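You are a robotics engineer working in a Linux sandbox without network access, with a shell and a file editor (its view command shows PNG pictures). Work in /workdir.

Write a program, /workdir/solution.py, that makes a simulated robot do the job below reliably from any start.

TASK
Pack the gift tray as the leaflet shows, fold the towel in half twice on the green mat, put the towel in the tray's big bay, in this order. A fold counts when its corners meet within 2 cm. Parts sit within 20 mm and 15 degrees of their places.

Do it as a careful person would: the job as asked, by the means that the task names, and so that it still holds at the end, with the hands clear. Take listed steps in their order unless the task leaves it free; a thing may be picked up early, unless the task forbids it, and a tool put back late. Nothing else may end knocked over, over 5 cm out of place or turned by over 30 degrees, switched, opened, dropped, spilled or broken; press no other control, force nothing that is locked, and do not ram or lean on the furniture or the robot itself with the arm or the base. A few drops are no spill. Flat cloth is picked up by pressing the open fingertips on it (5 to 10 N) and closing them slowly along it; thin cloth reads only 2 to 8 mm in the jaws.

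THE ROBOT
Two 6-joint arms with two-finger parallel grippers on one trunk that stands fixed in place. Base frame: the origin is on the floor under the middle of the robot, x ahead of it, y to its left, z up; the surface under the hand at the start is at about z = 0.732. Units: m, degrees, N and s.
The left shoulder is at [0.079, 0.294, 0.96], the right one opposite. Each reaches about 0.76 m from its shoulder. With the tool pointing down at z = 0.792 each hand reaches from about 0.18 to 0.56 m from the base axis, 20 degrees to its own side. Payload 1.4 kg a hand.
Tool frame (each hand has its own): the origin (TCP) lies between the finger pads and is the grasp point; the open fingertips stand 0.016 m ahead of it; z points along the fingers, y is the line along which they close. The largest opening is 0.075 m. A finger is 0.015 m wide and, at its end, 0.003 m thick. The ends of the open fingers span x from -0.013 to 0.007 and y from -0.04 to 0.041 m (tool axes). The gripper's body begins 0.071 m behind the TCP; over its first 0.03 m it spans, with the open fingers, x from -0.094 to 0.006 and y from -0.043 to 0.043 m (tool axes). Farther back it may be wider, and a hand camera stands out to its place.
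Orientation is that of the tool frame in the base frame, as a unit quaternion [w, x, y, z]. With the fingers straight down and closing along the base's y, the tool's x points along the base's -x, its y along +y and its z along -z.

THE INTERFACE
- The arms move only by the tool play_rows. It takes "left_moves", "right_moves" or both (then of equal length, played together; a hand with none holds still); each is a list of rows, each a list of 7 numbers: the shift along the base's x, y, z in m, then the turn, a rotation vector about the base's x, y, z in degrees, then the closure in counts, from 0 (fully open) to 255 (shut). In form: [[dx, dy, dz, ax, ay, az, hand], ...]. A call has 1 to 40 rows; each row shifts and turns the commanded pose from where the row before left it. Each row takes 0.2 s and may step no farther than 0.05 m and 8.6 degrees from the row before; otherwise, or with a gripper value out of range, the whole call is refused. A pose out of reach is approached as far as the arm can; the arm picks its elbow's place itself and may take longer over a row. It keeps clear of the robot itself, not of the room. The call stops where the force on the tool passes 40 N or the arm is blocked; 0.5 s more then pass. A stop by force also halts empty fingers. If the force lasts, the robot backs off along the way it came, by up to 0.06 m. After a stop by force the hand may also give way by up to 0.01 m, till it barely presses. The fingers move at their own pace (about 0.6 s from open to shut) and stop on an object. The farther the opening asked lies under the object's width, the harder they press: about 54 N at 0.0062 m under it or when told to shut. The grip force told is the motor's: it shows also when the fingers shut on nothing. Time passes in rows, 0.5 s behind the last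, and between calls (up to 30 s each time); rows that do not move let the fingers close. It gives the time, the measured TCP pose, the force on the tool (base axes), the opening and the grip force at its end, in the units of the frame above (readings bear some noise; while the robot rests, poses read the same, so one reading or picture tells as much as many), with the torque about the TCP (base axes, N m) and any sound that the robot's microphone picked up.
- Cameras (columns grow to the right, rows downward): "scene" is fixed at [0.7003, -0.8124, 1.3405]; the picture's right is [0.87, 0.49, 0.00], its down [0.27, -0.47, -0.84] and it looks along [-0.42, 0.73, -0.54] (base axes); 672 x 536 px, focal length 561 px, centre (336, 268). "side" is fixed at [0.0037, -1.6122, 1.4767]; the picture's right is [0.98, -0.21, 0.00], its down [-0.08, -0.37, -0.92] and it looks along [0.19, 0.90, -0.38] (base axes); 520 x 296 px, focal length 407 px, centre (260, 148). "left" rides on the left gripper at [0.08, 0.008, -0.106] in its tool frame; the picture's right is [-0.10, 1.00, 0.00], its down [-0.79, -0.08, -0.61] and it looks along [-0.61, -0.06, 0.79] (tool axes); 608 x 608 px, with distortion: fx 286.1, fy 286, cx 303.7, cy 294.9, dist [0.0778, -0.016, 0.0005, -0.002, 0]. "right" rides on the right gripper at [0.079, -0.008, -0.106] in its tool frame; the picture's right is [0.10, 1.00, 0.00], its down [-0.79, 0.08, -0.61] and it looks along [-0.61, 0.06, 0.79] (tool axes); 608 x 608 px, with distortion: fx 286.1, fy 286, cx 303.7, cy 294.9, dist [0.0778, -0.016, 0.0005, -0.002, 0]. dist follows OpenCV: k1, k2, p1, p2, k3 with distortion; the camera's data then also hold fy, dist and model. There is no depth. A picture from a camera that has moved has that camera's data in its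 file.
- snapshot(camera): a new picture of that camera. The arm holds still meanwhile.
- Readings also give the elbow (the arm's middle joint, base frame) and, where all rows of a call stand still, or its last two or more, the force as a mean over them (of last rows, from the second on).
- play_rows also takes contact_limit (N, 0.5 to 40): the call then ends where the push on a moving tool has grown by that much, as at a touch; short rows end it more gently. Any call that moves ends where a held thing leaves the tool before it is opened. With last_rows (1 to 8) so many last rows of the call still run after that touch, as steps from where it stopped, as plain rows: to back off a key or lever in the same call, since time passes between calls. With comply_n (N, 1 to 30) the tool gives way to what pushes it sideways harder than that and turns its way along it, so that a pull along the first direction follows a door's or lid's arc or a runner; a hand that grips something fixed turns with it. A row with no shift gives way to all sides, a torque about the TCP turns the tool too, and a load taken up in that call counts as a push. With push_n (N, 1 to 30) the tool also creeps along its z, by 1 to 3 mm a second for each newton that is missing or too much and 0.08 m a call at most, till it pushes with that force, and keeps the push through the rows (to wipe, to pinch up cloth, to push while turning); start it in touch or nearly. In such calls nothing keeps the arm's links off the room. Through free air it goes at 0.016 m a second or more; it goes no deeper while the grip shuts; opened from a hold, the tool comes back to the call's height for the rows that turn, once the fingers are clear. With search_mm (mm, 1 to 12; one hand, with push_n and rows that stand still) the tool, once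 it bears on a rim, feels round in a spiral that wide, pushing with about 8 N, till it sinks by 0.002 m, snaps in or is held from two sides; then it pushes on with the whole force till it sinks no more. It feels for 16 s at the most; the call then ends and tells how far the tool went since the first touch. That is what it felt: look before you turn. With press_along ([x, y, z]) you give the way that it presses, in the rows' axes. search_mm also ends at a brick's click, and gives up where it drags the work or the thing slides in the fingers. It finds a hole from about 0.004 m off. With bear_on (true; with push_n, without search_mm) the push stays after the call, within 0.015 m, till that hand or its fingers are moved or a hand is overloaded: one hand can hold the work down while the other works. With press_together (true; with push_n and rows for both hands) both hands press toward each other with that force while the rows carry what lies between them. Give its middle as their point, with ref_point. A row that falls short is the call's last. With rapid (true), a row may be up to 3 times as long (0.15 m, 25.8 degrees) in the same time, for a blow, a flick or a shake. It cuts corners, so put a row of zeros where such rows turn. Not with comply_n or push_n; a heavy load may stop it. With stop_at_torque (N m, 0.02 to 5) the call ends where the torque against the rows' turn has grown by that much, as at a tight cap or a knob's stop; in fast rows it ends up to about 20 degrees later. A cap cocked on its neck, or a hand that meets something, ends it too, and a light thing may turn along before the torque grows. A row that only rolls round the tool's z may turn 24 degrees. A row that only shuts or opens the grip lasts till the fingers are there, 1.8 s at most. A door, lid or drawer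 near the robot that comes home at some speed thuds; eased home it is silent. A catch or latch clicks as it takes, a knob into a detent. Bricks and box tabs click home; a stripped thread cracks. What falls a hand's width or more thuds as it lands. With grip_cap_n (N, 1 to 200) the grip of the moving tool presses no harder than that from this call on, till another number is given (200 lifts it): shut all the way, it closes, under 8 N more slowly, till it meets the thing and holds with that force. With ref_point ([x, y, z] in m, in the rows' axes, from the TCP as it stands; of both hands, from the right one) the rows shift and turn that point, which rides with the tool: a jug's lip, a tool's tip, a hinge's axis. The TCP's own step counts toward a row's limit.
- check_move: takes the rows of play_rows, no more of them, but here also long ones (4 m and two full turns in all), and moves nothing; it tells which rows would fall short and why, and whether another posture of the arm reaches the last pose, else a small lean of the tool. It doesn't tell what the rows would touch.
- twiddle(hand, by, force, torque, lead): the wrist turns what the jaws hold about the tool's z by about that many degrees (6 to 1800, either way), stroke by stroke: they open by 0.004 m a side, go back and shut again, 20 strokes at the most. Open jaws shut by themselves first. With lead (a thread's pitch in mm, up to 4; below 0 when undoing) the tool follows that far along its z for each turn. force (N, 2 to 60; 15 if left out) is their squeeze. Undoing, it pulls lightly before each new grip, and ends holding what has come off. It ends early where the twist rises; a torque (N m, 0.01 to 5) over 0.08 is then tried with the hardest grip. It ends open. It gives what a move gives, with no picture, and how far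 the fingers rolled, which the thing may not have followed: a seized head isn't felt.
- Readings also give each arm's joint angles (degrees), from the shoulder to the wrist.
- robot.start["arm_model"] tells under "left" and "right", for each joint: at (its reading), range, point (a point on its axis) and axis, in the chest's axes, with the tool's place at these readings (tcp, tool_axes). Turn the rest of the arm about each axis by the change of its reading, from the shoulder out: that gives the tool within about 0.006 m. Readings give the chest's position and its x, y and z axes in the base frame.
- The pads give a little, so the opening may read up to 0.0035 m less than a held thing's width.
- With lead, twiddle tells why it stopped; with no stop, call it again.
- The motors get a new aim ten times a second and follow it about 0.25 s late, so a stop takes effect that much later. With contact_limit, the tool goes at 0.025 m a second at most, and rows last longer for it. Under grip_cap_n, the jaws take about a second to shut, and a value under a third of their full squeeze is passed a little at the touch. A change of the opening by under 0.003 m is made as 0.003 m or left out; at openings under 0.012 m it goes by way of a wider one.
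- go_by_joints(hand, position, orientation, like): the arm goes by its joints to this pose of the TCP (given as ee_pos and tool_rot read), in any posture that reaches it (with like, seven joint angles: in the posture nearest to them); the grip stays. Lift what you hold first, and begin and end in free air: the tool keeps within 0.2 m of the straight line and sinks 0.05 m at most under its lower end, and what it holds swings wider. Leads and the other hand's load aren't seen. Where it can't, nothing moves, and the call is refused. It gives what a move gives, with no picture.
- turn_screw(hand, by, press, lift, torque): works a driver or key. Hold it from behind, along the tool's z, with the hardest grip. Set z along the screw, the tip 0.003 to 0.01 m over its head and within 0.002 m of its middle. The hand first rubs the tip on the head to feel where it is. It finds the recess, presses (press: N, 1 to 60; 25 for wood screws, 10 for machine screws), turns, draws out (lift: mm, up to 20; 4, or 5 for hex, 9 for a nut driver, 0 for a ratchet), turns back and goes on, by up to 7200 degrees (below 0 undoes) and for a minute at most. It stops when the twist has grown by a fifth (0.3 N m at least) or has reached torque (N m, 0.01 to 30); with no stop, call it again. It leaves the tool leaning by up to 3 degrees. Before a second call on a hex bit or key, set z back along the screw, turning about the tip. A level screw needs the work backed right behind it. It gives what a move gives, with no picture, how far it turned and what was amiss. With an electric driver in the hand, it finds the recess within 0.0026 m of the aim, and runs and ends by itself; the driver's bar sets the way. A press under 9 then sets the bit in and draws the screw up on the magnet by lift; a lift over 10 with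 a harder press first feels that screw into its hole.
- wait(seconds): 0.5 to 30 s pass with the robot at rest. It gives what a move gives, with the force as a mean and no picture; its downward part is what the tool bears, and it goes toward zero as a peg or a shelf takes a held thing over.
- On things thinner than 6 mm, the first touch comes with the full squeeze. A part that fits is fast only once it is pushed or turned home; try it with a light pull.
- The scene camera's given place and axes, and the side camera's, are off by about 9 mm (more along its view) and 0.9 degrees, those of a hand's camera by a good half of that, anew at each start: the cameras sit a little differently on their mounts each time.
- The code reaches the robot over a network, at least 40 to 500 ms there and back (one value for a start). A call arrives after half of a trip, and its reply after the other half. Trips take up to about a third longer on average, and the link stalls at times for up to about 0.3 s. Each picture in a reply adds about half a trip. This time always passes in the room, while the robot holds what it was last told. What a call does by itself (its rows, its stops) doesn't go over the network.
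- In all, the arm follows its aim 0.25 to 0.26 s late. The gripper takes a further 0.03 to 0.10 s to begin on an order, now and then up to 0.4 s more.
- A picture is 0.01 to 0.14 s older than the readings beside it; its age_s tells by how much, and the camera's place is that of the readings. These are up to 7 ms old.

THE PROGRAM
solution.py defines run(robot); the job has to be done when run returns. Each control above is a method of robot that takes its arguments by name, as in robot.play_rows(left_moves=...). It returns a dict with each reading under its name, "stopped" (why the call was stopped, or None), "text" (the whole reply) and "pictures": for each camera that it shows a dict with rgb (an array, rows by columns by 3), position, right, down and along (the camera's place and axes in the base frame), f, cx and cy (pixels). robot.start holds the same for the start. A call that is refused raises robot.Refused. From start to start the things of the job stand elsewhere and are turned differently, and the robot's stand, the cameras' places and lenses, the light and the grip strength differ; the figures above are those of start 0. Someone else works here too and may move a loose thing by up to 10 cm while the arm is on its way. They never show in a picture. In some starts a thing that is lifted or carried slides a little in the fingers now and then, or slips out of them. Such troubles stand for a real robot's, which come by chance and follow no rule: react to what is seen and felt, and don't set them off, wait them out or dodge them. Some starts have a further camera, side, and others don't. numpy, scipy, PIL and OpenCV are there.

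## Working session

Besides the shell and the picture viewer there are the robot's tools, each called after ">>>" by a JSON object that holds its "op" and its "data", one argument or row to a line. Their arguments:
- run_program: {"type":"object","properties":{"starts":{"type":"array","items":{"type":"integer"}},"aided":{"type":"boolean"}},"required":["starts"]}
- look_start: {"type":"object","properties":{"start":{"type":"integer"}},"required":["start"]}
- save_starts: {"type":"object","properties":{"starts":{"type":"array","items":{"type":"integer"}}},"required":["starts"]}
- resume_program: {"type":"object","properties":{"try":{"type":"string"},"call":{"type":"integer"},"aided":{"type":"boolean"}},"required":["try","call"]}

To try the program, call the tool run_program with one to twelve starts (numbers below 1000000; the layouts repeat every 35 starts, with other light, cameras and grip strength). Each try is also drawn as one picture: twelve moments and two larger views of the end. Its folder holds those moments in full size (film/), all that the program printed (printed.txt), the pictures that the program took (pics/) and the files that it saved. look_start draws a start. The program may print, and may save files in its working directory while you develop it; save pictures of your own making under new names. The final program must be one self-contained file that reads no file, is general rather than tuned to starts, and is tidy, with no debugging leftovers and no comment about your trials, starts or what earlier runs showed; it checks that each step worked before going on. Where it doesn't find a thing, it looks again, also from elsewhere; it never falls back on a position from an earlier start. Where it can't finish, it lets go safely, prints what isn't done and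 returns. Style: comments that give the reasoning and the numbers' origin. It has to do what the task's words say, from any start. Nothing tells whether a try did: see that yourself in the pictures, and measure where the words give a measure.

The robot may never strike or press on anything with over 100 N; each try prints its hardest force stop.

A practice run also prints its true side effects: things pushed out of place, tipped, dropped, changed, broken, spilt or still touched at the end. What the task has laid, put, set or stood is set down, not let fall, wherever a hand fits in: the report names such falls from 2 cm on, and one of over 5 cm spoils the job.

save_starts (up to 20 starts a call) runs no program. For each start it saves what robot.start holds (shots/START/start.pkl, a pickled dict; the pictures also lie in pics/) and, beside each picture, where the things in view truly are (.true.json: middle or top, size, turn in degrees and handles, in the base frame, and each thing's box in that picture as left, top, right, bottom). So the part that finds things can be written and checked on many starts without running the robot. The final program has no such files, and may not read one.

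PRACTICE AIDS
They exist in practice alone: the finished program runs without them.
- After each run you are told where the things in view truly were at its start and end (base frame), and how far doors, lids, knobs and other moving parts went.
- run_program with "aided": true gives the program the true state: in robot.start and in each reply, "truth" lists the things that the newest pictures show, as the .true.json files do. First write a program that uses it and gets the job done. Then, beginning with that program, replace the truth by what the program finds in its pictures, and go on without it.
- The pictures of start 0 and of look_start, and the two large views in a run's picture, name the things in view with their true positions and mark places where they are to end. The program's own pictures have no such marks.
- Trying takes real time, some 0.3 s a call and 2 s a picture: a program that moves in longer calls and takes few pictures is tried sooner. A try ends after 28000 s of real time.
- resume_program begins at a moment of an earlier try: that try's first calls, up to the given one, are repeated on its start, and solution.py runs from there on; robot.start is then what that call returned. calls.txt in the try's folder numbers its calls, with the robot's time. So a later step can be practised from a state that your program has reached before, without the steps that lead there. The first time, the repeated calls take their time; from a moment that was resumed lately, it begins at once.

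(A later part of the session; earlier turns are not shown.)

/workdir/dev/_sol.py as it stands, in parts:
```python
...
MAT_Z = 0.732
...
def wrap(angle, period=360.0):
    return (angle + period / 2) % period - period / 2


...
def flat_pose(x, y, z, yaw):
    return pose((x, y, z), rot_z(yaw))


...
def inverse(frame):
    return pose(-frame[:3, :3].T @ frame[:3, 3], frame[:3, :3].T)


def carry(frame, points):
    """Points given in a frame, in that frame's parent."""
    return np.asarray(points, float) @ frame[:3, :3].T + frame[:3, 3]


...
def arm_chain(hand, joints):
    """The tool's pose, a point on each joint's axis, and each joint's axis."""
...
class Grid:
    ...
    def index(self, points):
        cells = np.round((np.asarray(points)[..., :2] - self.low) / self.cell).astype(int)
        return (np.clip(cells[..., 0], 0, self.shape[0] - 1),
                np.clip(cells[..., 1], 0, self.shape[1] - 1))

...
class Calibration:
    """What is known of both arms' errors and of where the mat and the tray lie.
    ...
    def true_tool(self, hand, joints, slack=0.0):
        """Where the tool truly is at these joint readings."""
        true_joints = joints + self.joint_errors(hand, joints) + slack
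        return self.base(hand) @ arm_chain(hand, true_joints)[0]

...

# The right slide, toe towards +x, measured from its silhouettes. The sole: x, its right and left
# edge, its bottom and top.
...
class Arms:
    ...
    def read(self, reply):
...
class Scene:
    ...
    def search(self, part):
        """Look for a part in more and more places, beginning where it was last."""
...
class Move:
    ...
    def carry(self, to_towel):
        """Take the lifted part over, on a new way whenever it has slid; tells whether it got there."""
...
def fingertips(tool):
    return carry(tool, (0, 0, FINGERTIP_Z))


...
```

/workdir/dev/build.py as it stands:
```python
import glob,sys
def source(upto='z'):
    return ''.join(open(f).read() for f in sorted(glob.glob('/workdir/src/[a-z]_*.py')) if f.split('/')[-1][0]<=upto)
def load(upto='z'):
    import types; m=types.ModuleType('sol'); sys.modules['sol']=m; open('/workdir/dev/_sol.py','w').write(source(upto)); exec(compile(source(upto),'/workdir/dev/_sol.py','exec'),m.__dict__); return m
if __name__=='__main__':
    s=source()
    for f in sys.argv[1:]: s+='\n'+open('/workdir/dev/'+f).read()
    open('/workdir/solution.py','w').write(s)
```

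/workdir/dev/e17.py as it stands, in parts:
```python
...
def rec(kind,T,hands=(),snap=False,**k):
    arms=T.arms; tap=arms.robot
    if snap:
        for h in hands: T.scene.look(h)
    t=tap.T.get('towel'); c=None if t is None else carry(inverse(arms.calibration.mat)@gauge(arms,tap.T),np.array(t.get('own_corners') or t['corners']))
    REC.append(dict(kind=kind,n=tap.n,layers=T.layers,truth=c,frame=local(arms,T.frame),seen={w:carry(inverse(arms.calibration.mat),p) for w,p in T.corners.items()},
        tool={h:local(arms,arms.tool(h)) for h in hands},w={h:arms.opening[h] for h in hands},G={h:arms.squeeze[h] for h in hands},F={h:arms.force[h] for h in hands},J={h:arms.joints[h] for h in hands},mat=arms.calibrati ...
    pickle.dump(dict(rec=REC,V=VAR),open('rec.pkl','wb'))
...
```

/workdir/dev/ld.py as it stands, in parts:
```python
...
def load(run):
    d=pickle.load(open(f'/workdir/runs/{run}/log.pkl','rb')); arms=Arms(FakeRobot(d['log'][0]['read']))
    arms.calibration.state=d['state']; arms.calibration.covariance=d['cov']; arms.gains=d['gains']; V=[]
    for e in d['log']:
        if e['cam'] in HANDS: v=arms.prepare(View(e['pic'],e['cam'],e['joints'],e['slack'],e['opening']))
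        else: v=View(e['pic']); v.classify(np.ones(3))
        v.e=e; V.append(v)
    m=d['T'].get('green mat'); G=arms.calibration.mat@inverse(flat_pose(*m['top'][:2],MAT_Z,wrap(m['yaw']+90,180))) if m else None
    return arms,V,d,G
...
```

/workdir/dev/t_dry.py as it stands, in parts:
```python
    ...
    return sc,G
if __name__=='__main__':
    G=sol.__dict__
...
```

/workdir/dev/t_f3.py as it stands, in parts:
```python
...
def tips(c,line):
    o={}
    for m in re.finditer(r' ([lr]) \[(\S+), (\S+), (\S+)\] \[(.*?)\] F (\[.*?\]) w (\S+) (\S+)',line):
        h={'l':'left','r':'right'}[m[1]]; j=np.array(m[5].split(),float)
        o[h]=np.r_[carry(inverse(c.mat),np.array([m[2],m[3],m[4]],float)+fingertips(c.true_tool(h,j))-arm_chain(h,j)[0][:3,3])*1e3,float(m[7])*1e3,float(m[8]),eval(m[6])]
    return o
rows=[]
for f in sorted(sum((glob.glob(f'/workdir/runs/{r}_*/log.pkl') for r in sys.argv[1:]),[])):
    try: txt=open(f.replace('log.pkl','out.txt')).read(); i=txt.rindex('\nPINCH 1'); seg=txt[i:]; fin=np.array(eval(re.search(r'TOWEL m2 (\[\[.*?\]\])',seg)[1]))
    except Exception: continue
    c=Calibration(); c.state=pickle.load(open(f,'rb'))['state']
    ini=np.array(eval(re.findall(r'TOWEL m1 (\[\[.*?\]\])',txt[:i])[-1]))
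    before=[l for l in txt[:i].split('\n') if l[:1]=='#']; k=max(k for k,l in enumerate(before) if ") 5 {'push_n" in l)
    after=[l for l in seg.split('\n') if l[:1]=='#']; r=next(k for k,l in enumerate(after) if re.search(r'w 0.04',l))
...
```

```bash
cd /workdir/dev; cat > rc.py <<'EOF'
from ld import *
import glob,sys
def recs(runs):
    for f in sorted(sum((glob.glob(f'/workdir/runs/{r}*/rec.pkl') for r in runs),[])):
        d=pickle.load(open(f,'rb')); yield f.split('/')[-2].replace('start',''),d['V'],d['rec']
def tilt(t): return np.degrees(np.arcsin(-t[2,0]))
def cycle(R,L):
    """the records of the last pinch with L layers"""
    ks=[k for k,r in enumerate(R) if r['layers']==L and r['kind']=='pinched' and r['ok']]
    if not ks: return None
    k=ks[-1]; o={'pinched':R[k],'tries':sum(r['layers']==L and r['kind']=='pinched' for r in R)}
    for r in R[:k]:
        if r['kind'] in('measured','pressed','shut') and r['layers']==L: o[r['kind']]=r
    for r in R[k+1:]:
        if r['kind'] in('landed','opened','left') and r['layers']==L: o.setdefault(r['kind'],r)
        if r['kind'] in('measured','stowed'): o['after']=r; break
    return o if 'after' in o else None
def fmt(r): return ' '.join(v if isinstance(v,str) else '%s %.1f'%(k,v) if k=='w' else '%s %.0f'%(k,v) for k,v in r.items())
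def stats(rows,key):
    K=[k for k,v in rows[0].items() if not isinstance(v,str)]; A=np.array([[r[k] for k in K] for r in rows],float)
    with np.errstate(all='ignore'): print('  N',len(A),*['%s %.1f±%.1f(%.1f)'%(k,A[:,i].mean(),A[:,i].std(),np.corrcoef(A[:,i],A[:,K.index(key)])[0,1]) for i,k in enumerate(K) if A[:,i].std()>0])
def tip(r,h): return fingertips(r['tool'][h])*1e3
def f1(runs):
    rows=[]
    for n,V,R in recs(runs):
        c=cycle(R,1)
        if not c: continue
        ini,pin,lan,fin=(c[k]['truth']*1e3 for k in('measured','pinched','landed','after'))
        for b,t,h in zip((0,3),(1,2),('right','left')):
            P,S,A,B=(tip(c[k],h) for k in('pressed','shut','landed','left')); e=np.interp(P[1],ini[[1,2],1],ini[[1,2],0]); o=c['pressed']['w'][h]*1e3
            rows.append(dict(run=n,h=h[0],o=o,tries=c['tries'],stop=bool(c['shut']['stopped']),tilt=tilt(c['pressed']['tool'][h]),bite=e-P[0]+o/2,pz=P[2],Fz=c['pressed']['F'][h][2],cx=S[0]-P[0],w=c['landed']['w'][h]*1e3,G=c['landed']['G'][h],
               slide=pin[b,0]-ini[b,0],slide2=lan[b,0]-pin[b,0],slide3=fin[b,0]-lan[b,0],land=A[0]-lan[b,0],z=A[2],flap=A[0]-fin[t,0],res=fin[t,0]-fin[b,0],resy=fin[t,1]-fin[b,1],cz=fin[t,2]))
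    return rows
def f2(runs):
    rows=[]; h='left'
    for n,V,R in recs(runs):
        c=cycle(R,2)
        if not c: continue
        ini,pin,lan,fin=(c[k]['truth']*1e3 for k in('measured','pinched','landed','after')); P,S,A=(tip(c[k],h) for k in('pressed','shut','landed')); o=c['pressed']['w'][h]*1e3; tl=c['landed']['tool'][h]
        rows.append(dict(run=n,o=o,tries=c['tries'],stop=bool(c['shut']['stopped']),tilt=tilt(c['pressed']['tool'][h]),ltilt=tilt(tl),lbank=np.degrees(np.arcsin(tl[2,1]*np.sign(tl[1,1]))),bite=ini[3,1]-P[1]+o/2,cy=S[1]-P[1],w=c['landed']['w'][h]*1e3,
           slide=pin[0,1]-ini[0,1],slide3=fin[0,1]-lan[0,1],land=A[1]-lan[0,1],z=A[2],flap3=A[1]-fin[3,1],flap2=A[1]-fin[2,1],f1y=ini[2,1]-ini[3,1],y1=fin[1,1]-fin[0,1],y2=fin[2,1]-fin[0,1],y3=fin[3,1]-fin[0,1],
           dx2=(fin[2,0]-A[0])-(ini[2,0]-P[0]),dx3=(fin[3,0]-A[0])-(ini[3,0]-P[0]),x1=fin[1,0]-fin[0,0],x2=fin[2,0]-fin[0,0],x3=fin[3,0]-fin[0,0],z3=fin[3,2],S=spread(fin)))
    return rows
def spread(L): return max(np.linalg.norm((a-b)[:2]) for a in L for b in L)
def f3(runs):
    rows=[]; h='right'
    for n,V,R in recs(runs):
        c=cycle(R,4)
        if not c: continue
        ini,fin=(c[k]['truth']*1e3 for k in('measured','after')); P,S,A=(tip(c[k],h) for k in('pressed','shut','landed')); o=c['pressed']['w'][h]*1e3
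        a=(ini-ini[0])[:,:2]@[[0,1],[-1,0]]; d=(fin-fin[0])[:,:2]; e=d-a
        rows.append(dict(run=n,o=o,tries=c['tries'],stop=bool(c['shut']['stopped']),bite=P[1]-ini[0,1]+o/2,cy=S[1]-P[1],w=c['landed']['w'][h]*1e3,flap=fin[0,0]-A[0],du1=e[1,0],du2=e[2,0],du3=e[3,0],dv1=e[1,1],dv2=e[2,1],dv3=e[3,1],u1=d[1,0],u2=d[2,0],u3=d[3,0],v1=d[1,1],v2=d[2,1],v3=d[3,1],z3=fin[3,2],S0=spread(ini),S=spread(fin)))
    return rows
if __name__=='__main__':
    runs=sys.argv[2:]
    if '1' in sys.argv[1]:
        rows=f1(runs)
        for h in 'rl':
            for r in sorted((r for r in rows if r['h']==h),key=lambda r:(round(r['o']/2),r['flap'])): print(fmt(r))
            stats([r for r in rows if r['h']==h],'flap')
    for k,f,key in(('2',f2,'flap3'),('3',f3,'du1')):
        if k in sys.argv[1]:
            rows=f(runs); [print(fmt(r)) for r in rows]; stats(rows,key)
EOF
python3 rc.py 123 035
```

```text
035_45 r o 28 tries 1 stop 1 tilt 8 bite 16 pz 0 Fz 4 cx -0 w 2.2 G 54 slide 10 slide2 -2 slide3 3 land 13 z 11 flap 2 res 8 resy -7 cz 9
035_64 r o 28 tries 1 stop 0 tilt 32 bite 16 pz 1 Fz 5 cx -4 w 2.2 G 53 slide 8 slide2 -4 slide3 -1 land 14 z 10 flap 4 res 11 resy -8 cz 12
035_38 r o 28 tries 1 stop 0 tilt 12 bite 19 pz 1 Fz 6 cx -2 w 2.5 G 51 slide 7 slide2 0 slide3 -1 land 8 z 12 flap 4 res 5 resy -6 cz 14
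035_60 r o 28 tries 1 stop 1 tilt 36 bite 18 pz 3 Fz 5 cx -1 w 2.5 G 57 slide 9 slide2 -2 slide3 -3 land 12 z 12 flap 12 res 3 resy 0 cz 14
035_35 r o 28 tries 1 stop 1 tilt 8 bite 18 pz 1 Fz 6 cx 2 w 2.4 G 53 slide 10 slide2 -3 slide3 -4 land 12 z 11 flap 12 res 4 resy -7 cz 12
035_58 r o 32 tries 1 stop 0 tilt 46 bite 16 pz 5 Fz 6 cx -5 w 2.4 G 54 slide 10 slide2 -1 slide3 1 land 16 z 12 flap -1 res 16 resy -14 cz 8
035_50 r o 32 tries 1 stop 0 tilt 32 bite 19 pz 3 Fz 4 cx -9 w 2.2 G 59 slide 5 slide2 -2 slide3 -1 land 18 z 12 flap 13 res 6 resy 1 cz 11
035_51 r o 38 tries 1 stop 0 tilt 8 bite 27 pz 1 Fz 4 cx -8 w 6.0 G 10 slide 9 slide2 -2 slide3 0 land 21 z 10 flap 25 res -4 resy -5 cz 13
035_67 r o 38 tries 1 stop 0 tilt 24 bite 24 pz 2 Fz 5 cx -7 w 3.5 G 56 slide 15 slide2 -1 slide3 -3 land 20 z 11 flap 26 res -3 resy 1 cz 14
035_56 r o 38 tries 1 stop 0 tilt 45 bite 22 pz 4 Fz 5 cx -5 w 4.1 G 33 slide 15 slide2 -2 slide3 -0 land 25 z 13 flap 30 res -5 resy -12 cz 3
  N 10 o 31.8±4.3(0.8) stop 0.3±0.5(-0.3) tilt 25.1±14.4(0.1) bite 19.5±3.7(0.9) pz 2.2±1.4(0.2) Fz 5.0±0.8(-0.3) cx -3.9±3.5(-0.5) w 3.0±1.2(0.8) G 48.0±14.5(-0.6) slide 9.8±3.0(0.6) slide2 -1.9±1.0(0.0) slide3 -0.9±2.0(-0.3) land 15.9±4.9(0.8) z 11.5±0.8(0.2) flap 12.7±10.5(1.0) res 4.1±6.4(-0.9) resy -5.7±4.9(0.3) cz 11.0±3.3(-0.1)
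035_60 l o 28 tries 1 stop 1 tilt 36 bite 14 pz 4 Fz 4 cx -3 w 2.2 G 57 slide 10 slide2 0 slide3 0 land 17 z 13 flap 12 res 5 resy -3 cz 9
035_45 l o 28 tries 1 stop 1 tilt 8 bite 17 pz 0 Fz 4 cx -1 w 2.2 G 54 slide 8 slide2 0 slide3 0 land 17 z 11 flap 14 res 3 resy -11 cz 11
035_35 l o 28 tries 1 stop 1 tilt 8 bite 16 pz -1 Fz 6 cx -2 w 2.4 G 54 slide 7 slide2 -1 slide3 0 land 16 z 11 flap 15 res 1 resy -13 cz 17
035_38 l o 28 tries 1 stop 0 tilt 8 bite 17 pz 1 Fz 4 cx -2 w 2.5 G 45 slide 9 slide2 0 slide3 -1 land 16 z 10 flap 15 res 2 resy -14 cz 9
035_64 l o 28 tries 1 stop 0 tilt 20 bite 16 pz 0 Fz 3 cx -6 w 2.2 G 52 slide 4 slide2 1 slide3 -0 land 18 z 12 flap 20 res -2 resy -12 cz 12
035_58 l o 32 tries 1 stop 0 tilt 32 bite 22 pz 1 Fz 4 cx -2 w 2.4 G 57 slide 12 slide2 1 slide3 1 land 21 z 12 flap 19 res 1 resy -18 cz 14
035_50 l o 32 tries 1 stop 0 tilt 20 bite 22 pz 1 Fz 4 cx -8 w 3.4 G 59 slide 10 slide2 1 slide3 0 land 20 z 12 flap 25 res -5 resy -4 cz 14
035_67 l o 38 tries 1 stop 0 tilt 8 bite 25 pz 1 Fz 4 cx -9 w 3.4 G 56 slide 11 slide2 0 slide3 1 land 27 z 11 flap 29 res -3 resy -6 cz 11
035_51 l o 38 tries 1 stop 0 tilt 8 bite 26 pz -0 Fz 6 cx -8 w 6.2 G 14 slide 11 slide2 -0 slide3 0 land 25 z 11 flap 34 res -9 resy -11 cz 13
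035_56 l o 38 tries 1 stop 0 tilt 40 bite 25 pz 3 Fz 5 cx -6 w 3.2 G 50 slide 16 slide2 -1 slide3 -0 land 32 z 13 flap 54 res -22 resy -24 cz 11
  N 10 o 31.8±4.3(0.8) stop 0.3±0.5(-0.5) tilt 18.9±12.3(0.3) bite 19.9±4.2(0.8) pz 0.9±1.3(0.2) Fz 4.5±1.0(0.2) cx -4.7±2.9(-0.6) w 3.0±1.2(0.5) G 49.7±12.5(-0.3) slide 9.8±3.0(0.7) slide2 0.1±0.7(-0.3) slide3 0.1±0.5(0.1) land 20.8±5.0(0.9) z 11.6±0.9(0.4) flap 23.6±12.0(1.0) res -2.9±7.5(-1.0) resy -11.6±6.1(-0.5) cz 12.1±2.3(-0.0)
035_35 o 46 tries 1 stop 0 tilt -4 ltilt -16 lbank -34 bite 35 cy -14 w 6.1 slide 4 slide3 5 land 31 z 21 flap3 24 flap2 31 f1y -13 y1 -6 y2 -5 y3 2 dx2 -0 dx3 -1 x1 4 x2 2 x3 0 z3 25 S 9
035_38 o 46 tries 1 stop 0 tilt -4 ltilt -0 lbank 15 bite 36 cy -14 w 6.5 slide 6 slide3 0 land 24 z 14 flap3 25 flap2 21 f1y -14 y1 -6 y2 3 y3 -1 dx2 2 dx3 1 x1 5 x2 5 x3 2 z3 24 S 9
035_45 o 46 tries 1 stop 0 tilt 8 ltilt 8 lbank -36 bite 34 cy -19 w 6.6 slide 3 slide3 4 land 30 z 18 flap3 22 flap2 30 f1y -11 y1 -6 y2 -4 y3 4 dx2 6 dx3 5 x1 10 x2 13 x3 9 z3 20 S 14
035_50 o 46 tries 1 stop 0 tilt 8 ltilt 8 lbank -15 bite 37 cy -16 w 6.6 slide -0 slide3 0 land 38 z 16 flap3 27 flap2 39 f1y -4 y1 1 y2 -1 y3 11 dx2 2 dx3 3 x1 5 x2 1 x3 7 z3 22 S 13
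035_51 o 46 tries 1 stop 0 tilt 8 ltilt 8 lbank -20 bite 36 cy -15 w 6.7 slide 4 slide3 0 land 25 z 16 flap3 26 flap2 36 f1y -11 y1 -6 y2 -11 y3 -1 dx2 7 dx3 4 x1 -5 x2 3 x3 9 z3 22 S 15
035_56 o 46 tries 1 stop 0 tilt 8 ltilt 12 lbank -25 bite 38 cy -17 w 7.0 slide 0 slide3 7 land 29 z 18 flap3 17 flap2 21 f1y -24 y1 -13 y2 1 y3 5 dx2 4 dx3 3 x1 -5 x2 -10 x3 11 z3 27 S 24
035_58 o 46 tries 1 stop 0 tilt 8 ltilt 8 lbank -5 bite 38 cy -15 w 6.9 slide 4 slide3 0 land 36 z 14 flap3 26 flap2 22 f1y -18 y1 -12 y2 14 y3 10 dx2 3 dx3 2 x1 17 x2 2 x3 0 z3 21 S 30
035_60 o 46 tries 1 stop 0 tilt 8 ltilt 8 lbank -30 bite 37 cy -17 w 7.5 slide 2 slide3 9 land 33 z 17 flap3 19 flap2 33 f1y -3 y1 0 y2 -9 y3 5 dx2 -0 dx3 -0 x1 2 x2 9 x3 4 z3 24 S 15
035_64 o 46 tries 1 stop 0 tilt 8 ltilt 12 lbank -4 bite 35 cy -16 w 6.1 slide 2 slide3 -1 land 36 z 15 flap3 27 flap2 28 f1y -12 y1 -5 y2 9 y3 10 dx2 3 dx3 2 x1 10 x2 -2 x3 -1 z3 22 S 19
035_67 o 46 tries 1 stop 0 tilt 8 ltilt 8 lbank -15 bite 36 cy -16 w 6.9 slide 2 slide3 -1 land 29 z 16 flap3 24 flap2 35 f1y -6 y1 1 y2 -5 y3 6 dx2 3 dx3 5 x1 -3 x2 3 x3 8 z3 23 S 12
  N 10 o 45.8±0.2(0.1) tilt 5.6±4.8(-0.1) ltilt 5.8±8.0(-0.1) lbank -16.9±15.0(0.6) bite 36.2±1.2(-0.3) cy -15.8±1.4(0.6) w 6.7±0.4(-0.6) slide 2.7±1.8(0.4) slide3 2.3±3.5(-0.9) land 31.0±4.5(0.2) z 16.4±2.0(-0.5) flap3 23.6±3.2(1.0) flap2 29.5±6.0(0.2) f1y -11.6±6.1(0.2) y1 -5.2±4.6(0.2) y2 -0.8±7.4(0.4) y3 5.1±4.1(0.2) dx2 2.7±2.1(0.1) dx3 2.1±1.8(0.1) x1 4.0±6.8(0.4) x2 2.6±5.8(0.1) x3 4.9±4.2(-0.5) z3 23.0±1.9(-0.6) S 15.9±6.3(-0.1)
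035_35 o 55 tries 1 stop 1 bite 56 cy 20 w 10.2 flap 50 du1 4 du2 1 du3 -5 dv1 0 dv2 -5 dv3 -12 u1 10 u2 6 u3 -7 v1 4 v2 -3 v3 -12 z3 27 S0 9 S 23
035_38 o 75 tries 1 stop 1 bite 65 cy 29 w 10.8 flap 46 du1 2 du2 -71 du3 -102 dv1 1 dv2 13 dv3 13 u1 8 u2 -74 u3 -101 v1 6 v2 18 v3 15 z3 45 S0 9 S 109
035_45 o 61 tries 1 stop 1 bite 62 cy 17 w 11.2 flap 47 du1 3 du2 3 du3 -4 dv1 1 dv2 -2 dv3 -12 u1 9 u2 7 u3 -8 v1 11 v2 11 v3 -3 z3 21 S0 14 S 22
035_50 o 56 tries 1 stop 0 bite 57 cy 20 w 11.2 flap 56 du1 8 du2 6 du3 0 dv1 7 dv2 7 dv3 -2 u1 7 u2 7 u3 -11 v1 12 v2 8 v3 5 z3 25 S0 13 S 19
035_51 o 59 tries 1 stop 1 bite 53 cy 16 w 10.1 flap 56 du1 -3 du2 -1 du3 -112 dv1 0 dv2 3 dv3 23 u1 3 u2 10 u3 -111 v1 -5 v2 6 v3 32 z3 28 S0 15 S 124
035_58 o 75 tries 1 stop 1 bite 71 cy 28 w 11.4 flap 60 du1 2 du2 3 du3 -6 dv1 4 dv2 4 dv3 -3 u1 14 u2 -11 u3 -16 v1 21 v2 6 v3 -3 z3 22 S0 30 S 38
035_60 o 60 tries 1 stop 0 bite 50 cy 22 w 10.5 flap 39 du1 6 du2 11 du3 2 dv1 3 dv2 6 dv3 -3 u1 6 u2 20 u3 -3 v1 5 v2 15 v3 1 z3 22 S0 15 S 27
035_64 o 75 tries 1 stop 1 bite 69 cy 27 w 10.1 flap 52 du1 8 du2 9 du3 4 dv1 8 dv2 10 dv3 5 u1 13 u2 0 u3 -6 v1 18 v2 8 v3 4 z3 23 S0 19 S 24
035_67 o 57 tries 1 stop 0 bite 56 cy 23 w 9.2 flap 47 du1 13 du2 11 du3 9 dv1 5 dv2 3 dv3 -4 u1 12 u2 16 u3 3 v1 2 v2 6 v3 4 z3 28 S0 12 S 17
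  N 9 o 63.6±8.2(-0.2) stop 0.7±0.5(-0.7) bite 59.7±6.9(-0.1) cy 22.5±4.3(0.2) w 10.5±0.7(-0.4) flap 50.3±6.0(-0.3) du1 4.8±4.3(1.0) du2 -3.1±24.3(0.4) du3 -23.8±44.8(0.7) dv1 3.2±2.8(0.7) dv2 4.3±5.2(0.1) dv3 0.6±10.8(-0.5) u1 9.1±3.3(0.5) u2 -2.1±26.8(0.3) u3 -28.9±41.6(0.7) v1 8.2±7.7(0.2) v2 8.3±5.7(-0.1) v3 4.8±11.8(-0.4) z3 26.8±6.9(-0.2) S0 15.0±6.0(-0.1) S 44.9±38.9(-0.7)
```

```bash
cd /workdir/dev; cat > t_k3.py <<'EOF'
from rc import *
for b,t,h in zip((0,3),(1,2),('right','left')):
    rows=[]
    for n,V,R in recs(sys.argv[1:]):
        c=cycle(R,1)
        if not c: continue
        ini,pin,lan,fin=(c[k]['truth']*1e3 for k in('measured','pinched','landed','after'))
        P,S,U,A=(tip(c[k],h) for k in('pressed','shut','pinched','landed')); seen=c['landed']['seen'][(-1,-1 if b==0 else 1)]*1e3
        rows.append(dict(run=n+h[0],o=V['o1']*1e3,tilt=tilt(c['pressed']['tool'][h]),dS=S[0]-P[0],dU=U[0]-P[0],zU=U[2],cornx=pin[t,0]-U[0],cornz=pin[t,2]-U[2],w=c['landed']['w'][h]*1e3,inpin=262-(U[0]-pin[b,0]),inlan=262-(U[0]-lan[b,0]),inseen=262-(U[0]-seen[0]),lz=lan[t,2]-A[2],lx=lan[t,0]-A[0],flap=A[0]-fin[t,0]+fin[b,0]-lan[b,0],cz=fin[t,2]))
    for r in sorted(rows,key=lambda r:r['flap']): print(fmt(r))
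    stats(rows,'flap')
EOF
python3 t_k3.py 035
```

```text
035_58r o 32 tilt 46 dS -5 dU -18 zU 21 cornx -7 cornz 15 w 2.4 inpin 30 inlan 29 inseen 28 lz 30 lx 8 flap 0 cz 8
035_64r o 28 tilt 32 dS -4 dU -16 zU 22 cornx 1 cornz 13 w 2.2 inpin 28 inlan 24 inseen 27 lz 21 lx 0 flap 3 cz 12
035_38r o 28 tilt 12 dS -2 dU -12 zU 20 cornx 7 cornz 4 w 2.5 inpin 25 inlan 25 inseen 25 lz 5 lx 5 flap 3 cz 14
035_45r o 28 tilt 8 dS -0 dU -7 zU 10 cornx 4 cornz 11 w 2.2 inpin 21 inlan 19 inseen 20 lz 9 lx -4 flap 5 cz 9
035_35r o 28 tilt 8 dS 2 dU -5 zU 13 cornx 3 cornz 12 w 2.4 inpin 21 inlan 18 inseen 18 lz 11 lx 0 flap 8 cz 12
035_60r o 28 tilt 36 dS -1 dU -4 zU 14 cornx -2 cornz 13 w 2.5 inpin 18 inlan 16 inseen 17 lz 20 lx -1 flap 9 cz 14
035_50r o 32 tilt 32 dS -9 dU -19 zU 23 cornx 1 cornz 13 w 2.2 inpin 28 inlan 26 inseen 27 lz 19 lx -0 flap 12 cz 11
035_67r o 38 tilt 24 dS -7 dU -20 zU 23 cornx 4 cornz 7 w 3.5 inpin 42 inlan 41 inseen 41 lz 10 lx 14 flap 23 cz 14
035_51r o 38 tilt 8 dS -8 dU -20 zU 19 cornx 8 cornz 18 w 6.0 inpin 39 inlan 37 inseen 38 lz 17 lx -1 flap 25 cz 13
035_56r o 38 tilt 45 dS -5 dU -21 zU 20 cornx 1 cornz -4 w 4.1 inpin 41 inlan 39 inseen 40 lz 13 lx 19 flap 30 cz 3
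  N 10 o 31.8±4.3(0.9) tilt 25.1±14.4(0.1) dS -3.9±3.5(-0.5) dU -14.1±6.3(-0.5) zU 18.7±4.4(0.3) cornx 1.9±4.2(0.4) cornz 10.0±6.1(-0.4) w 3.0±1.2(0.8) inpin 29.2±8.2(0.8) inlan 27.3±8.5(0.8) inseen 28.0±8.3(0.8) lz 15.4±7.0(-0.3) lx 4.0±7.0(0.5) flap 11.8±10.0(1.0) cz 11.0±3.3(-0.2)
035_60l o 28 tilt 36 dS -3 dU -6 zU 14 cornx 1 cornz 12 w 2.2 inpin 14 inlan 14 inseen 13 lz 9 lx -10 flap 12 cz 9
035_45l o 28 tilt 8 dS -1 dU -6 zU 11 cornx 3 cornz -1 w 2.2 inpin 16 inlan 16 inseen 15 lz -2 lx -2 flap 14 cz 11
035_38l o 28 tilt 8 dS -2 dU -15 zU 16 cornx 10 cornz -1 w 2.5 inpin 25 inlan 25 inseen 25 lz -3 lx -5 flap 14 cz 9
035_35l o 28 tilt 8 dS -2 dU -7 zU 16 cornx 1 cornz 0 w 2.4 inpin 15 inlan 14 inseen 13 lz 9 lx -3 flap 15 cz 17
035_58l o 32 tilt 32 dS -2 dU -15 zU 19 cornx -3 cornz 11 w 2.4 inpin 31 inlan 32 inseen 30 lz 14 lx -3 flap 20 cz 14
035_64l o 28 tilt 20 dS -6 dU -16 zU 22 cornx 7 cornz -2 w 2.2 inpin 20 inlan 21 inseen 19 lz 1 lx -6 flap 20 cz 12
035_50l o 32 tilt 20 dS -8 dU -18 zU 25 cornx 3 cornz 8 w 3.4 inpin 32 inlan 33 inseen 32 lz 13 lx -8 flap 25 cz 14
035_67l o 38 tilt 8 dS -9 dU -20 zU 24 cornx 2 cornz 13 w 3.4 inpin 36 inlan 36 inseen 35 lz 11 lx -14 flap 30 cz 11
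035_51l o 38 tilt 8 dS -8 dU -20 zU 23 cornx 12 cornz 11 w 6.2 inpin 36 inlan 36 inseen 35 lz 22 lx 1 flap 34 cz 13
035_56l o 38 tilt 40 dS -6 dU -20 zU 23 cornx 5 cornz -3 w 3.2 inpin 40 inlan 39 inseen 40 lz 11 lx 6 flap 54 cz 11
  N 10 o 31.8±4.3(0.9) tilt 18.9±12.3(0.3) dS -4.7±2.9(-0.6) dU -14.2±5.6(-0.7) zU 19.3±4.5(0.7) cornx 4.1±4.3(0.3) cornz 4.8±6.4(-0.1) w 3.0±1.2(0.5) inpin 26.5±9.3(0.8) inlan 26.6±9.4(0.8) inseen 25.7±9.5(0.8) lz 8.5±7.4(0.5) lx -4.3±5.5(0.5) flap 23.7±12.1(1.0) cz 12.1±2.3(-0.0)
```

```bash
cd /workdir/dev; cat > t_k4.py <<'EOF'
from ld import *
import re,glob,sys
def tips(c,line):
    o={}
    for m in re.finditer(r' ([lr]) \[(\S+), (\S+), (\S+)\] \[(.*?)\] F (\[.*?\]) w (\S+) (\S+)',line):
        h={'l':'left','r':'right'}[m[1]]; j=np.array(m[5].split(),float)
        o[h]=np.r_[carry(inverse(c.mat),np.array([m[2],m[3],m[4]],float)+fingertips(c.true_tool(h,j))-arm_chain(h,j)[0][:3,3])*1e3,float(m[7])*1e3,float(m[8]),eval(m[6])]
    return o
rows=[]
for f in sorted(sum((glob.glob(f'/workdir/runs/{r}_*/log.pkl') for r in sys.argv[1:]),[])):
    try: txt=open(f.replace('log.pkl','out.txt')).read(); i=txt.rindex('\nPINCH 1'); seg=txt[i:]; fin=np.array(eval(re.search(r'TOWEL m2 (\[\[.*?\]\])',seg)[1]))
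    except Exception: continue
    d=pickle.load(open(f,'rb')); c=Calibration(); c.state=d['state']; m=d['T']['green mat']; Gi=inverse(flat_pose(*m['top'][:2],MAT_Z,wrap(m['yaw']+90,180)))
    ini=np.array(eval(re.findall(r'TOWEL m1 (\[\[.*?\]\])',txt[:i])[-1]))
    before=[l for l in txt[:i].split('\n') if l[:1]=='#']; k=max(k for k,l in enumerate(before) if ") 5 {'push_n" in l and ('w 0.032' in l or 'w 0.031' in l))
    after=[l for l in seg.split('\n') if l[:1]=='#' and 'snap' not in l]; r=next(k for k,l in enumerate(after) if re.search(r'w 0.04',l))
    e=d['log'][int(re.search(r'snap \w+ idx (\d+)',seg)[1])]; t=next(t for t in e['truth'] if t['name']=='towel'); held=carry(Gi,t.get('own_corners') or t['corners'])*1e3
    for b,t,h in zip((0,3),(1,2),('right','left')):
        P=tips(c,before[k])[h]; C=tips(c,before[-3])[h]; U1=tips(c,before[-2])[h]; U=tips(c,before[-1])[h]; H=tips(c,after[0])[h]; A=tips(c,after[r-1])[h]; B=tips(c,after[r])[h]
        rows.append(dict(run=f[14:25],left=h=='left',retry='FAILED 1' in txt,bite=np.interp(P[1],ini[[1,2],1],ini[[1,2],0])-P[0]+16,cx=C[0]-P[0],ux=U[0]-P[0],uz=U[2],w=A[3],G=A[4],slide=held[b,0]-ini[b,0],inj=262-(max(C[0],U1[0],U[0])-held[b,0]),hx=held[t,0]-H[0],hz=held[t,2]-H[2],slide3=fin[b,0]-held[b,0],flap=A[0]-fin[t][0]+fin[b,0]-held[b,0],res=fin[t][0]-fin[b][0],cz=fin[t,2]))
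    del d
pickle.dump(rows,open('/workdir/data/f1b.pkl','wb'))
from rc import fmt,stats
for l in (0,1):
    for r in sorted((r for r in rows if r['left']==l),key=lambda r:r['flap']): print(fmt(r))
    stats([r for r in rows if r['left']==l],'flap')
EOF
python3 t_k4.py 026 027 030 031 032 034
```

```text
034_start54 left 0 retry 0 bite 17 cx 1 ux -5 uz 21 w 2.2 G 60 slide 12 inj 14 hx 8 hz 18 slide3 -2 flap -3 res 8 cz 13
031_start19 left 0 retry 0 bite 16 cx 0 ux -6 uz 22 w 2.2 G 60 slide 13 inj 14 hx 6 hz 19 slide3 -2 flap -2 res 6 cz 12
032_start30 left 0 retry 0 bite 22 cx 1 ux -3 uz 19 w 2.4 G 52 slide 10 inj 17 hx 2 hz 18 slide3 -4 flap -1 res 6 cz 11
034_start40 left 0 retry 0 bite 20 cx 1 ux -3 uz 24 w 2.3 G 50 slide 12 inj 17 hx 3 hz 17 slide3 -4 flap -1 res 4 cz 10
027_start23 left 0 retry 0 bite 16 cx 13 ux 4 uz 7 w 2.3 G 46 slide 27 inj 16 hx 13 hz 13 slide3 -1 flap -1 res 6 cz 14
027_start21 left 0 retry 0 bite 17 cx 3 ux -4 uz 19 w 2.2 G 50 slide 15 inj 15 hx 5 hz 19 slide3 -0 flap 0 res 6 cz 14
031_start14 left 0 retry 0 bite 19 cx -2 ux -2 uz 24 w 2.2 G 50 slide 8 inj 15 hx 2 hz 17 slide3 -3 flap 0 res 3 cz 13
027_start5/ left 0 retry 0 bite 20 cx 2 ux -1 uz 23 w 2.2 G 49 slide 8 inj 12 hx 1 hz 18 slide3 0 flap 1 res 4 cz 10
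032_start28 left 0 retry 0 bite 22 cx 2 ux -2 uz 11 w 2.2 G 57 slide 11 inj 16 hx 2 hz 17 slide3 -3 flap 1 res 3 cz 11
032_start25 left 0 retry 0 bite 21 cx 0 ux -1 uz 13 w 2.3 G 58 slide 13 inj 20 hx 3 hz 16 slide3 -4 flap 1 res 3 cz 11
027_start0/ left 0 retry 0 bite 22 cx 3 ux 1 uz 18 w 2.2 G 50 slide 8 inj 13 hx 3 hz 11 slide3 1 flap 1 res 2 cz 13
030_start5/ left 0 retry 0 bite 20 cx 1 ux -3 uz 19 w 2.4 G 50 slide 12 inj 17 hx 3 hz 19 slide3 -0 flap 1 res 1 cz 10
027_start18 left 0 retry 0 bite 21 cx -1 ux -3 uz 21 w 2.5 G 50 slide 8 inj 16 hx 3 hz 16 slide3 -3 flap 1 res 5 cz 11
034_start36 left 0 retry 0 bite 22 cx 4 ux -1 uz 16 w 2.4 G 51 slide 9 inj 12 hx -0 hz 9 slide3 -2 flap 1 res 4 cz 10
027_start1/ left 0 retry 0 bite 20 cx 2 ux 0 uz 9 w 2.2 G 54 slide 10 inj 13 hx 0 hz 7 slide3 -3 flap 1 res 6 cz 10
026_start21 left 0 retry 0 bite 13 cx 2 ux -5 uz 11 w 2.2 G 49 slide 21 inj 18 hx 13 hz 15 slide3 -1 flap 2 res 1 cz 15
032_start27 left 0 retry 0 bite 22 cx -0 ux -2 uz 19 w 2.2 G 45 slide 7 inj 14 hx 0 hz 16 slide3 -1 flap 2 res 2 cz 12
026_start2/ left 0 retry 0 bite 21 cx 4 ux 2 uz 4 w 2.6 G 40 slide 14 inj 17 hx 3 hz 21 slide3 -2 flap 2 res 6 cz 11
031_start20 left 0 retry 0 bite 18 cx -1 ux -2 uz 23 w 2.3 G 53 slide 8 inj 13 hx 2 hz 17 slide3 -2 flap 2 res 1 cz 11
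032_start32 left 0 retry 0 bite 19 cx -0 ux -3 uz 19 w 2.4 G 56 slide 6 inj 11 hx 3 hz 19 slide3 0 flap 2 res 3 cz 11
027_start7/ left 0 retry 0 bite 23 cx -0 ux -2 uz 27 w 2.5 G 52 slide 8 inj 17 hx 5 hz 14 slide3 -2 flap 2 res 5 cz 12
027_start2/ left 0 retry 0 bite 22 cx 4 ux 1 uz 24 w 2.6 G 54 slide 13 inj 17 hx -1 hz 17 slide3 -1 flap 2 res 2 cz 10
026_start18 left 0 retry 0 bite 21 cx 6 ux 5 uz 4 w 2.5 G 50 slide 16 inj 17 hx 2 hz 18 slide3 -2 flap 3 res 7 cz 12
034_start50 left 0 retry 0 bite 23 cx 1 ux -2 uz 9 w 2.2 G 59 slide 5 inj 12 hx 2 hz 18 slide3 -1 flap 3 res 2 cz 12
026_start5/ left 0 retry 0 bite 18 cx 16 ux 14 uz 4 w 2.5 G 50 slide 37 inj 25 hx 2 hz 22 slide3 -1 flap 3 res 3 cz 11
032_start29 left 0 retry 0 bite 20 cx 1 ux -0 uz 12 w 2.3 G 53 slide 9 inj 14 hx 2 hz 18 slide3 -1 flap 3 res 1 cz 12
030_start12 left 0 retry 0 bite 22 cx -0 ux -3 uz 17 w 2.2 G 52 slide 7 inj 15 hx 1 hz 15 slide3 0 flap 3 res -2 cz 11
031_start17 left 0 retry 0 bite 20 cx 2 ux 1 uz 8 w 2.3 G 57 slide 8 inj 11 hx 1 hz 10 slide3 -1 flap 3 res 0 cz 10
026_start23 left 0 retry 0 bite 11 cx 2 ux -5 uz 11 w 2.7 G 27 slide 21 inj 17 hx 15 hz 9 slide3 -1 flap 4 res -4 cz 17
032_start21 left 0 retry 0 bite 15 cx 2 ux -4 uz 21 w 2.4 G 50 slide 17 inj 16 hx 13 hz 12 slide3 -2 flap 4 res 1 cz 16
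034_start52 left 0 retry 0 bite 22 cx 2 ux -3 uz 18 w 2.3 G 57 slide 6 inj 12 hx 1 hz 10 slide3 -1 flap 4 res 1 cz 11
034_start43 left 0 retry 0 bite 19 cx 2 ux 0 uz 17 w 2.2 G 60 slide 13 inj 15 hx 4 hz 12 slide3 5 flap 4 res -1 cz 11
027_start12 left 0 retry 0 bite 22 cx 3 ux -0 uz 10 w 2.2 G 52 slide 13 inj 17 hx 9 hz 7 slide3 -1 flap 5 res 1 cz 15
031_start23 left 0 retry 0 bite 15 cx -0 ux -6 uz 21 w 2.3 G 57 slide 13 inj 14 hx 4 hz 20 slide3 -1 flap 5 res 0 cz 14
034_start31 left 0 retry 0 bite 21 cx -1 ux -4 uz 21 w 2.4 G 52 slide 9 inj 17 hx 2 hz 16 slide3 -3 flap 5 res 0 cz 13
031_start15 left 0 retry 0 bite 22 cx 3 ux 1 uz 13 w 2.2 G 58 slide 8 inj 12 hx 0 hz 17 slide3 0 flap 6 res -2 cz 12
030_start3/ left 0 retry 0 bite 22 cx 0 ux 1 uz 14 w 2.2 G 51 slide 9 inj 16 hx 10 hz 7 slide3 7 flap 7 res -5 cz 17
027_start3/ left 0 retry 0 bite 21 cx -1 ux -2 uz 18 w 2.6 G 24 slide 7 inj 14 hx 5 hz 12 slide3 6 flap 7 res -1 cz 14
030_start0/ left 0 retry 0 bite 23 cx 4 ux 1 uz 18 w 2.2 G 54 slide 8 inj 13 hx 3 hz 13 slide3 7 flap 7 res -5 cz 13
034_start38 left 0 retry 0 bite 22 cx -0 ux -1 uz 16 w 2.9 G 13 slide 8 inj 15 hx 5 hz 11 slide3 8 flap 8 res -3 cz 12
030_start26 left 0 retry 1 bite 23 cx -1 ux -5 uz 10 w 2.6 G 55 slide 8 inj 24 hx 8 hz 21 slide3 -1 flap 10 res -8 cz 17
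030_start11 left 0 retry 1 bite 24 cx -0 ux -2 uz 15 w 2.5 G 50 slide 5 inj 26 hx -1 hz 24 slide3 -1 flap 10 res -9 cz 13
031_start16 left 0 retry 1 bite 20 cx -1 ux -4 uz 21 w 2.4 G 59 slide 8 inj 22 hx -3 hz 19 slide3 -1 flap 10 res -8 cz 9
032_start10 left 0 retry 1 bite 27 cx -0 ux -3 uz 22 w 2.5 G 53 slide 7 inj 26 hx -2 hz 23 slide3 -2 flap 11 res -8 cz 8
032_start22 left 0 retry 0 bite 22 cx -3 ux -3 uz 20 w 2.4 G 54 slide 12 inj 23 hx 5 hz 20 slide3 0 flap 13 res -9 cz 7
  N 45 retry 0.1±0.3(0.6) bite 20.2±3.0(0.4) cx 1.6±3.3(-0.3) ux -1.4±3.3(-0.1) uz 16.3±5.9(-0.0) w 2.4±0.2(0.4) G 50.8±9.0(-0.1) slide 11.3±5.9(-0.2) inj 16.1±3.8(0.5) hx 3.7±4.0(-0.1) hz 15.7±4.3(0.1) slide3 -0.6±2.8(0.4) flap 3.4±3.6(1.0) res 0.8±4.5(-0.9) cz 12.0±2.2(-0.0)
030_start12 left 1 retry 0 bite 19 cx -3 ux -4 uz 17 w 2.7 G 26 slide 8 inj 12 hx 2 hz -0 slide3 0 flap -0 res 7 cz 9
027_start7/ left 1 retry 0 bite 18 cx 5 ux 3 uz 23 w 2.2 G 52 slide 15 inj 11 hx -3 hz -1 slide3 -1 flap 4 res 7 cz 11
026_start18 left 1 retry 0 bite 22 cx 11 ux 9 uz 6 w 2.2 G 50 slide 25 inj 18 hx -3 hz 5 slide3 -3 flap 6 res 9 cz 12
027_start18 left 1 retry 0 bite 21 cx -1 ux -4 uz 21 w 2.2 G 50 slide 7 inj 11 hx -5 hz 3 slide3 0 flap 7 res 5 cz 10
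026_start23 left 1 retry 0 bite 16 cx 1 ux -3 uz 13 w 2.0 G 57 slide 15 inj 10 hx 20 hz 25 slide3 0 flap 7 res 1 cz 9
027_start5/ left 1 retry 0 bite 21 cx 0 ux -2 uz 23 w 2.2 G 50 slide 7 inj 10 hx -5 hz 1 slide3 -1 flap 7 res 3 cz 11
026_start2/ left 1 retry 0 bite 22 cx -1 ux -2 uz 3 w 2.6 G 54 slide 5 inj 11 hx -7 hz -7 slide3 0 flap 8 res 6 cz 9
034_start52 left 1 retry 0 bite 19 cx 1 ux -2 uz 15 w 3.1 G 8 slide 9 inj 10 hx -1 hz -0 slide3 0 flap 8 res 3 cz 13
027_start2/ left 1 retry 0 bite 22 cx 4 ux 1 uz 21 w 2.6 G 54 slide 10 inj 10 hx -3 hz -4 slide3 0 flap 8 res 0 cz 9
030_start11 left 1 retry 1 bite 24 cx -1 ux -3 uz 18 w 2.5 G 47 slide 2 inj 15 hx 1 hz 14 slide3 -0 flap 9 res -1 cz 13
027_start23 left 1 retry 0 bite 17 cx 1 ux -2 uz 9 w 2.0 G 57 slide 12 inj 10 hx 3 hz 10 slide3 -1 flap 9 res 0 cz 11
031_start17 left 1 retry 0 bite 21 cx 2 ux 0 uz 12 w 2.6 G 57 slide 8 inj 10 hx -3 hz -2 slide3 -1 flap 9 res 0 cz 12
032_start30 left 1 retry 0 bite 21 cx 1 ux -2 uz 16 w 2.2 G 52 slide 6 inj 9 hx -2 hz 3 slide3 0 flap 9 res 5 cz 12
030_start26 left 1 retry 1 bite 21 cx -1 ux -1 uz 14 w 2.4 G 55 slide 5 inj 12 hx -4 hz 6 slide3 0 flap 10 res -1 cz 13
026_start21 left 1 retry 0 bite 12 cx 2 ux -3 uz 11 w 2.2 G 50 slide 20 inj 12 hx -5 hz 8 slide3 -1 flap 10 res -1 cz 9
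034_start40 left 1 retry 0 bite 16 cx -0 ux -5 uz 20 w 2.3 G 50 slide 8 inj 7 hx -3 hz 2 slide3 0 flap 10 res 3 cz 11
032_start22 left 1 retry 0 bite 21 cx 0 ux -3 uz 22 w 2.4 G 54 slide 8 inj 11 hx 1 hz -1 slide3 1 flap 10 res 1 cz 10
034_start54 left 1 retry 0 bite 18 cx 1 ux -4 uz 21 w 2.2 G 60 slide 16 inj 15 hx -8 hz 7 slide3 -1 flap 10 res 2 cz 10
032_start10 left 1 retry 1 bite 23 cx -1 ux -2 uz 22 w 2.5 G 27 slide 6 inj 13 hx -4 hz 5 slide3 0 flap 10 res -2 cz 12
027_start1/ left 1 retry 0 bite 20 cx 1 ux 0 uz 8 w 2.2 G 54 slide 9 inj 11 hx 1 hz 2 slide3 0 flap 11 res -1 cz 10
031_start14 left 1 retry 0 bite 22 cx -0 ux -2 uz 20 w 2.2 G 50 slide 7 inj 11 hx -2 hz 5 slide3 0 flap 11 res 1 cz 10
031_start19 left 1 retry 0 bite 17 cx -0 ux -3 uz 21 w 2.1 G 61 slide 13 inj 13 hx 6 hz 11 slide3 0 flap 11 res -1 cz 11
030_start5/ left 1 retry 0 bite 22 cx 1 ux -3 uz 21 w 2.4 G 50 slide 9 inj 12 hx -4 hz 3 slide3 0 flap 11 res -4 cz 12
027_start0/ left 1 retry 0 bite 20 cx 1 ux 0 uz 11 w 2.5 G 48 slide 10 inj 11 hx -2 hz -3 slide3 2 flap 11 res -4 cz 9
027_start3/ left 1 retry 0 bite 20 cx -2 ux -4 uz 19 w 2.7 G 20 slide 8 inj 12 hx -1 hz 1 slide3 -0 flap 11 res -5 cz 9
032_start27 left 1 retry 0 bite 21 cx 1 ux -3 uz 15 w 2.5 G 49 slide 7 inj 9 hx -5 hz -3 slide3 0 flap 11 res -1 cz 9
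034_start43 left 1 retry 0 bite 23 cx 1 ux 0 uz 17 w 2.2 G 60 slide 9 inj 13 hx 9 hz 5 slide3 2 flap 12 res -12 cz 8
026_start5/ left 1 retry 0 bite 21 cx -1 ux -1 uz 3 w 2.3 G 50 slide 6 inj 10 hx -1 hz 12 slide3 0 flap 12 res 2 cz 9
034_start38 left 1 retry 0 bite 19 cx -3 ux -5 uz 20 w 2.9 G 13 slide 8 inj 13 hx -2 hz -1 slide3 -0 flap 12 res -4 cz 9
031_start20 left 1 retry 0 bite 21 cx -0 ux -1 uz 22 w 2.1 G 57 slide 8 inj 12 hx -5 hz 3 slide3 0 flap 12 res -2 cz 11
034_start36 left 1 retry 0 bite 21 cx 1 ux -1 uz 17 w 2.2 G 52 slide 7 inj 10 hx -4 hz 0 slide3 0 flap 12 res -1 cz 10
032_start28 left 1 retry 0 bite 19 cx -1 ux -3 uz 12 w 2.2 G 57 slide 9 inj 11 hx -10 hz 8 slide3 0 flap 12 res -2 cz 10
027_start21 left 1 retry 0 bite 14 cx 0 ux -3 uz 22 w 2.2 G 50 slide 15 inj 11 hx -9 hz 7 slide3 1 flap 12 res -2 cz 9
030_start3/ left 1 retry 0 bite 21 cx -2 ux -2 uz 18 w 2.4 G 52 slide 6 inj 12 hx -2 hz 0 slide3 2 flap 13 res -7 cz 9
032_start32 left 1 retry 0 bite 23 cx 2 ux -0 uz 17 w 3.2 G 56 slide 23 inj 26 hx 0 hz 10 slide3 0 flap 13 res -3 cz 8
034_start50 left 1 retry 0 bite 21 cx 3 ux 4 uz 11 w 2.2 G 54 slide 12 inj 11 hx 2 hz 2 slide3 3 flap 13 res 2 cz 9
027_start12 left 1 retry 0 bite 22 cx -0 ux -3 uz 16 w 3.0 G 52 slide 20 inj 24 hx 0 hz 5 slide3 0 flap 13 res -4 cz 9
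034_start31 left 1 retry 0 bite 18 cx -1 ux -3 uz 22 w 2.1 G 52 slide 10 inj 12 hx -3 hz 5 slide3 1 flap 14 res -1 cz 10
032_start25 left 1 retry 0 bite 20 cx 1 ux -1 uz 11 w 2.3 G 58 slide 10 inj 10 hx -7 hz 9 slide3 0 flap 14 res -2 cz 9
032_start21 left 1 retry 0 bite 17 cx 1 ux -4 uz 22 w 2.9 G 50 slide 32 inj 30 hx -7 hz 11 slide3 2 flap 14 res 0 cz 9
031_start16 left 1 retry 1 bite 23 cx -1 ux -2 uz 22 w 2.4 G 58 slide 11 inj 16 hx -6 hz 10 slide3 0 flap 17 res -7 cz 12
030_start0/ left 1 retry 0 bite 23 cx -0 ux -2 uz 15 w 3.1 G 41 slide 21 inj 26 hx 6 hz 10 slide3 -0 flap 18 res -15 cz 8
031_start23 left 1 retry 0 bite 18 cx 0 ux -4 uz 18 w 2.7 G 57 slide 26 inj 26 hx -9 hz 11 slide3 -2 flap 22 res -10 cz 10
031_start15 left 1 retry 0 bite 20 cx -5 ux -6 uz 17 w 3.2 G 59 slide 15 inj 22 hx -8 hz 14 slide3 0 flap 25 res -16 cz 12
032_start29 left 1 retry 0 bite 24 cx -1 ux -3 uz 12 w 3.8 G 53 slide 14 inj 22 hx 2 hz 3 slide3 -1 flap 27 res -19 cz 13
  N 45 retry 0.1±0.3(0.0) bite 20.0±2.6(0.1) cx 0.4±2.3(-0.3) ux -1.8±2.6(-0.3) uz 16.4±5.3(0.0) w 2.5±0.4(0.5) G 49.4±11.8(0.2) slide 11.5±6.3(0.3) inj 13.6±5.4(0.6) hx -2.0±5.3(-0.2) hz 4.7±5.9(0.3) slide3 0.0±1.0(0.0) flap 11.4±4.8(1.0) res -1.6±5.8(-0.9) cz 10.2±1.5(0.1)
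```

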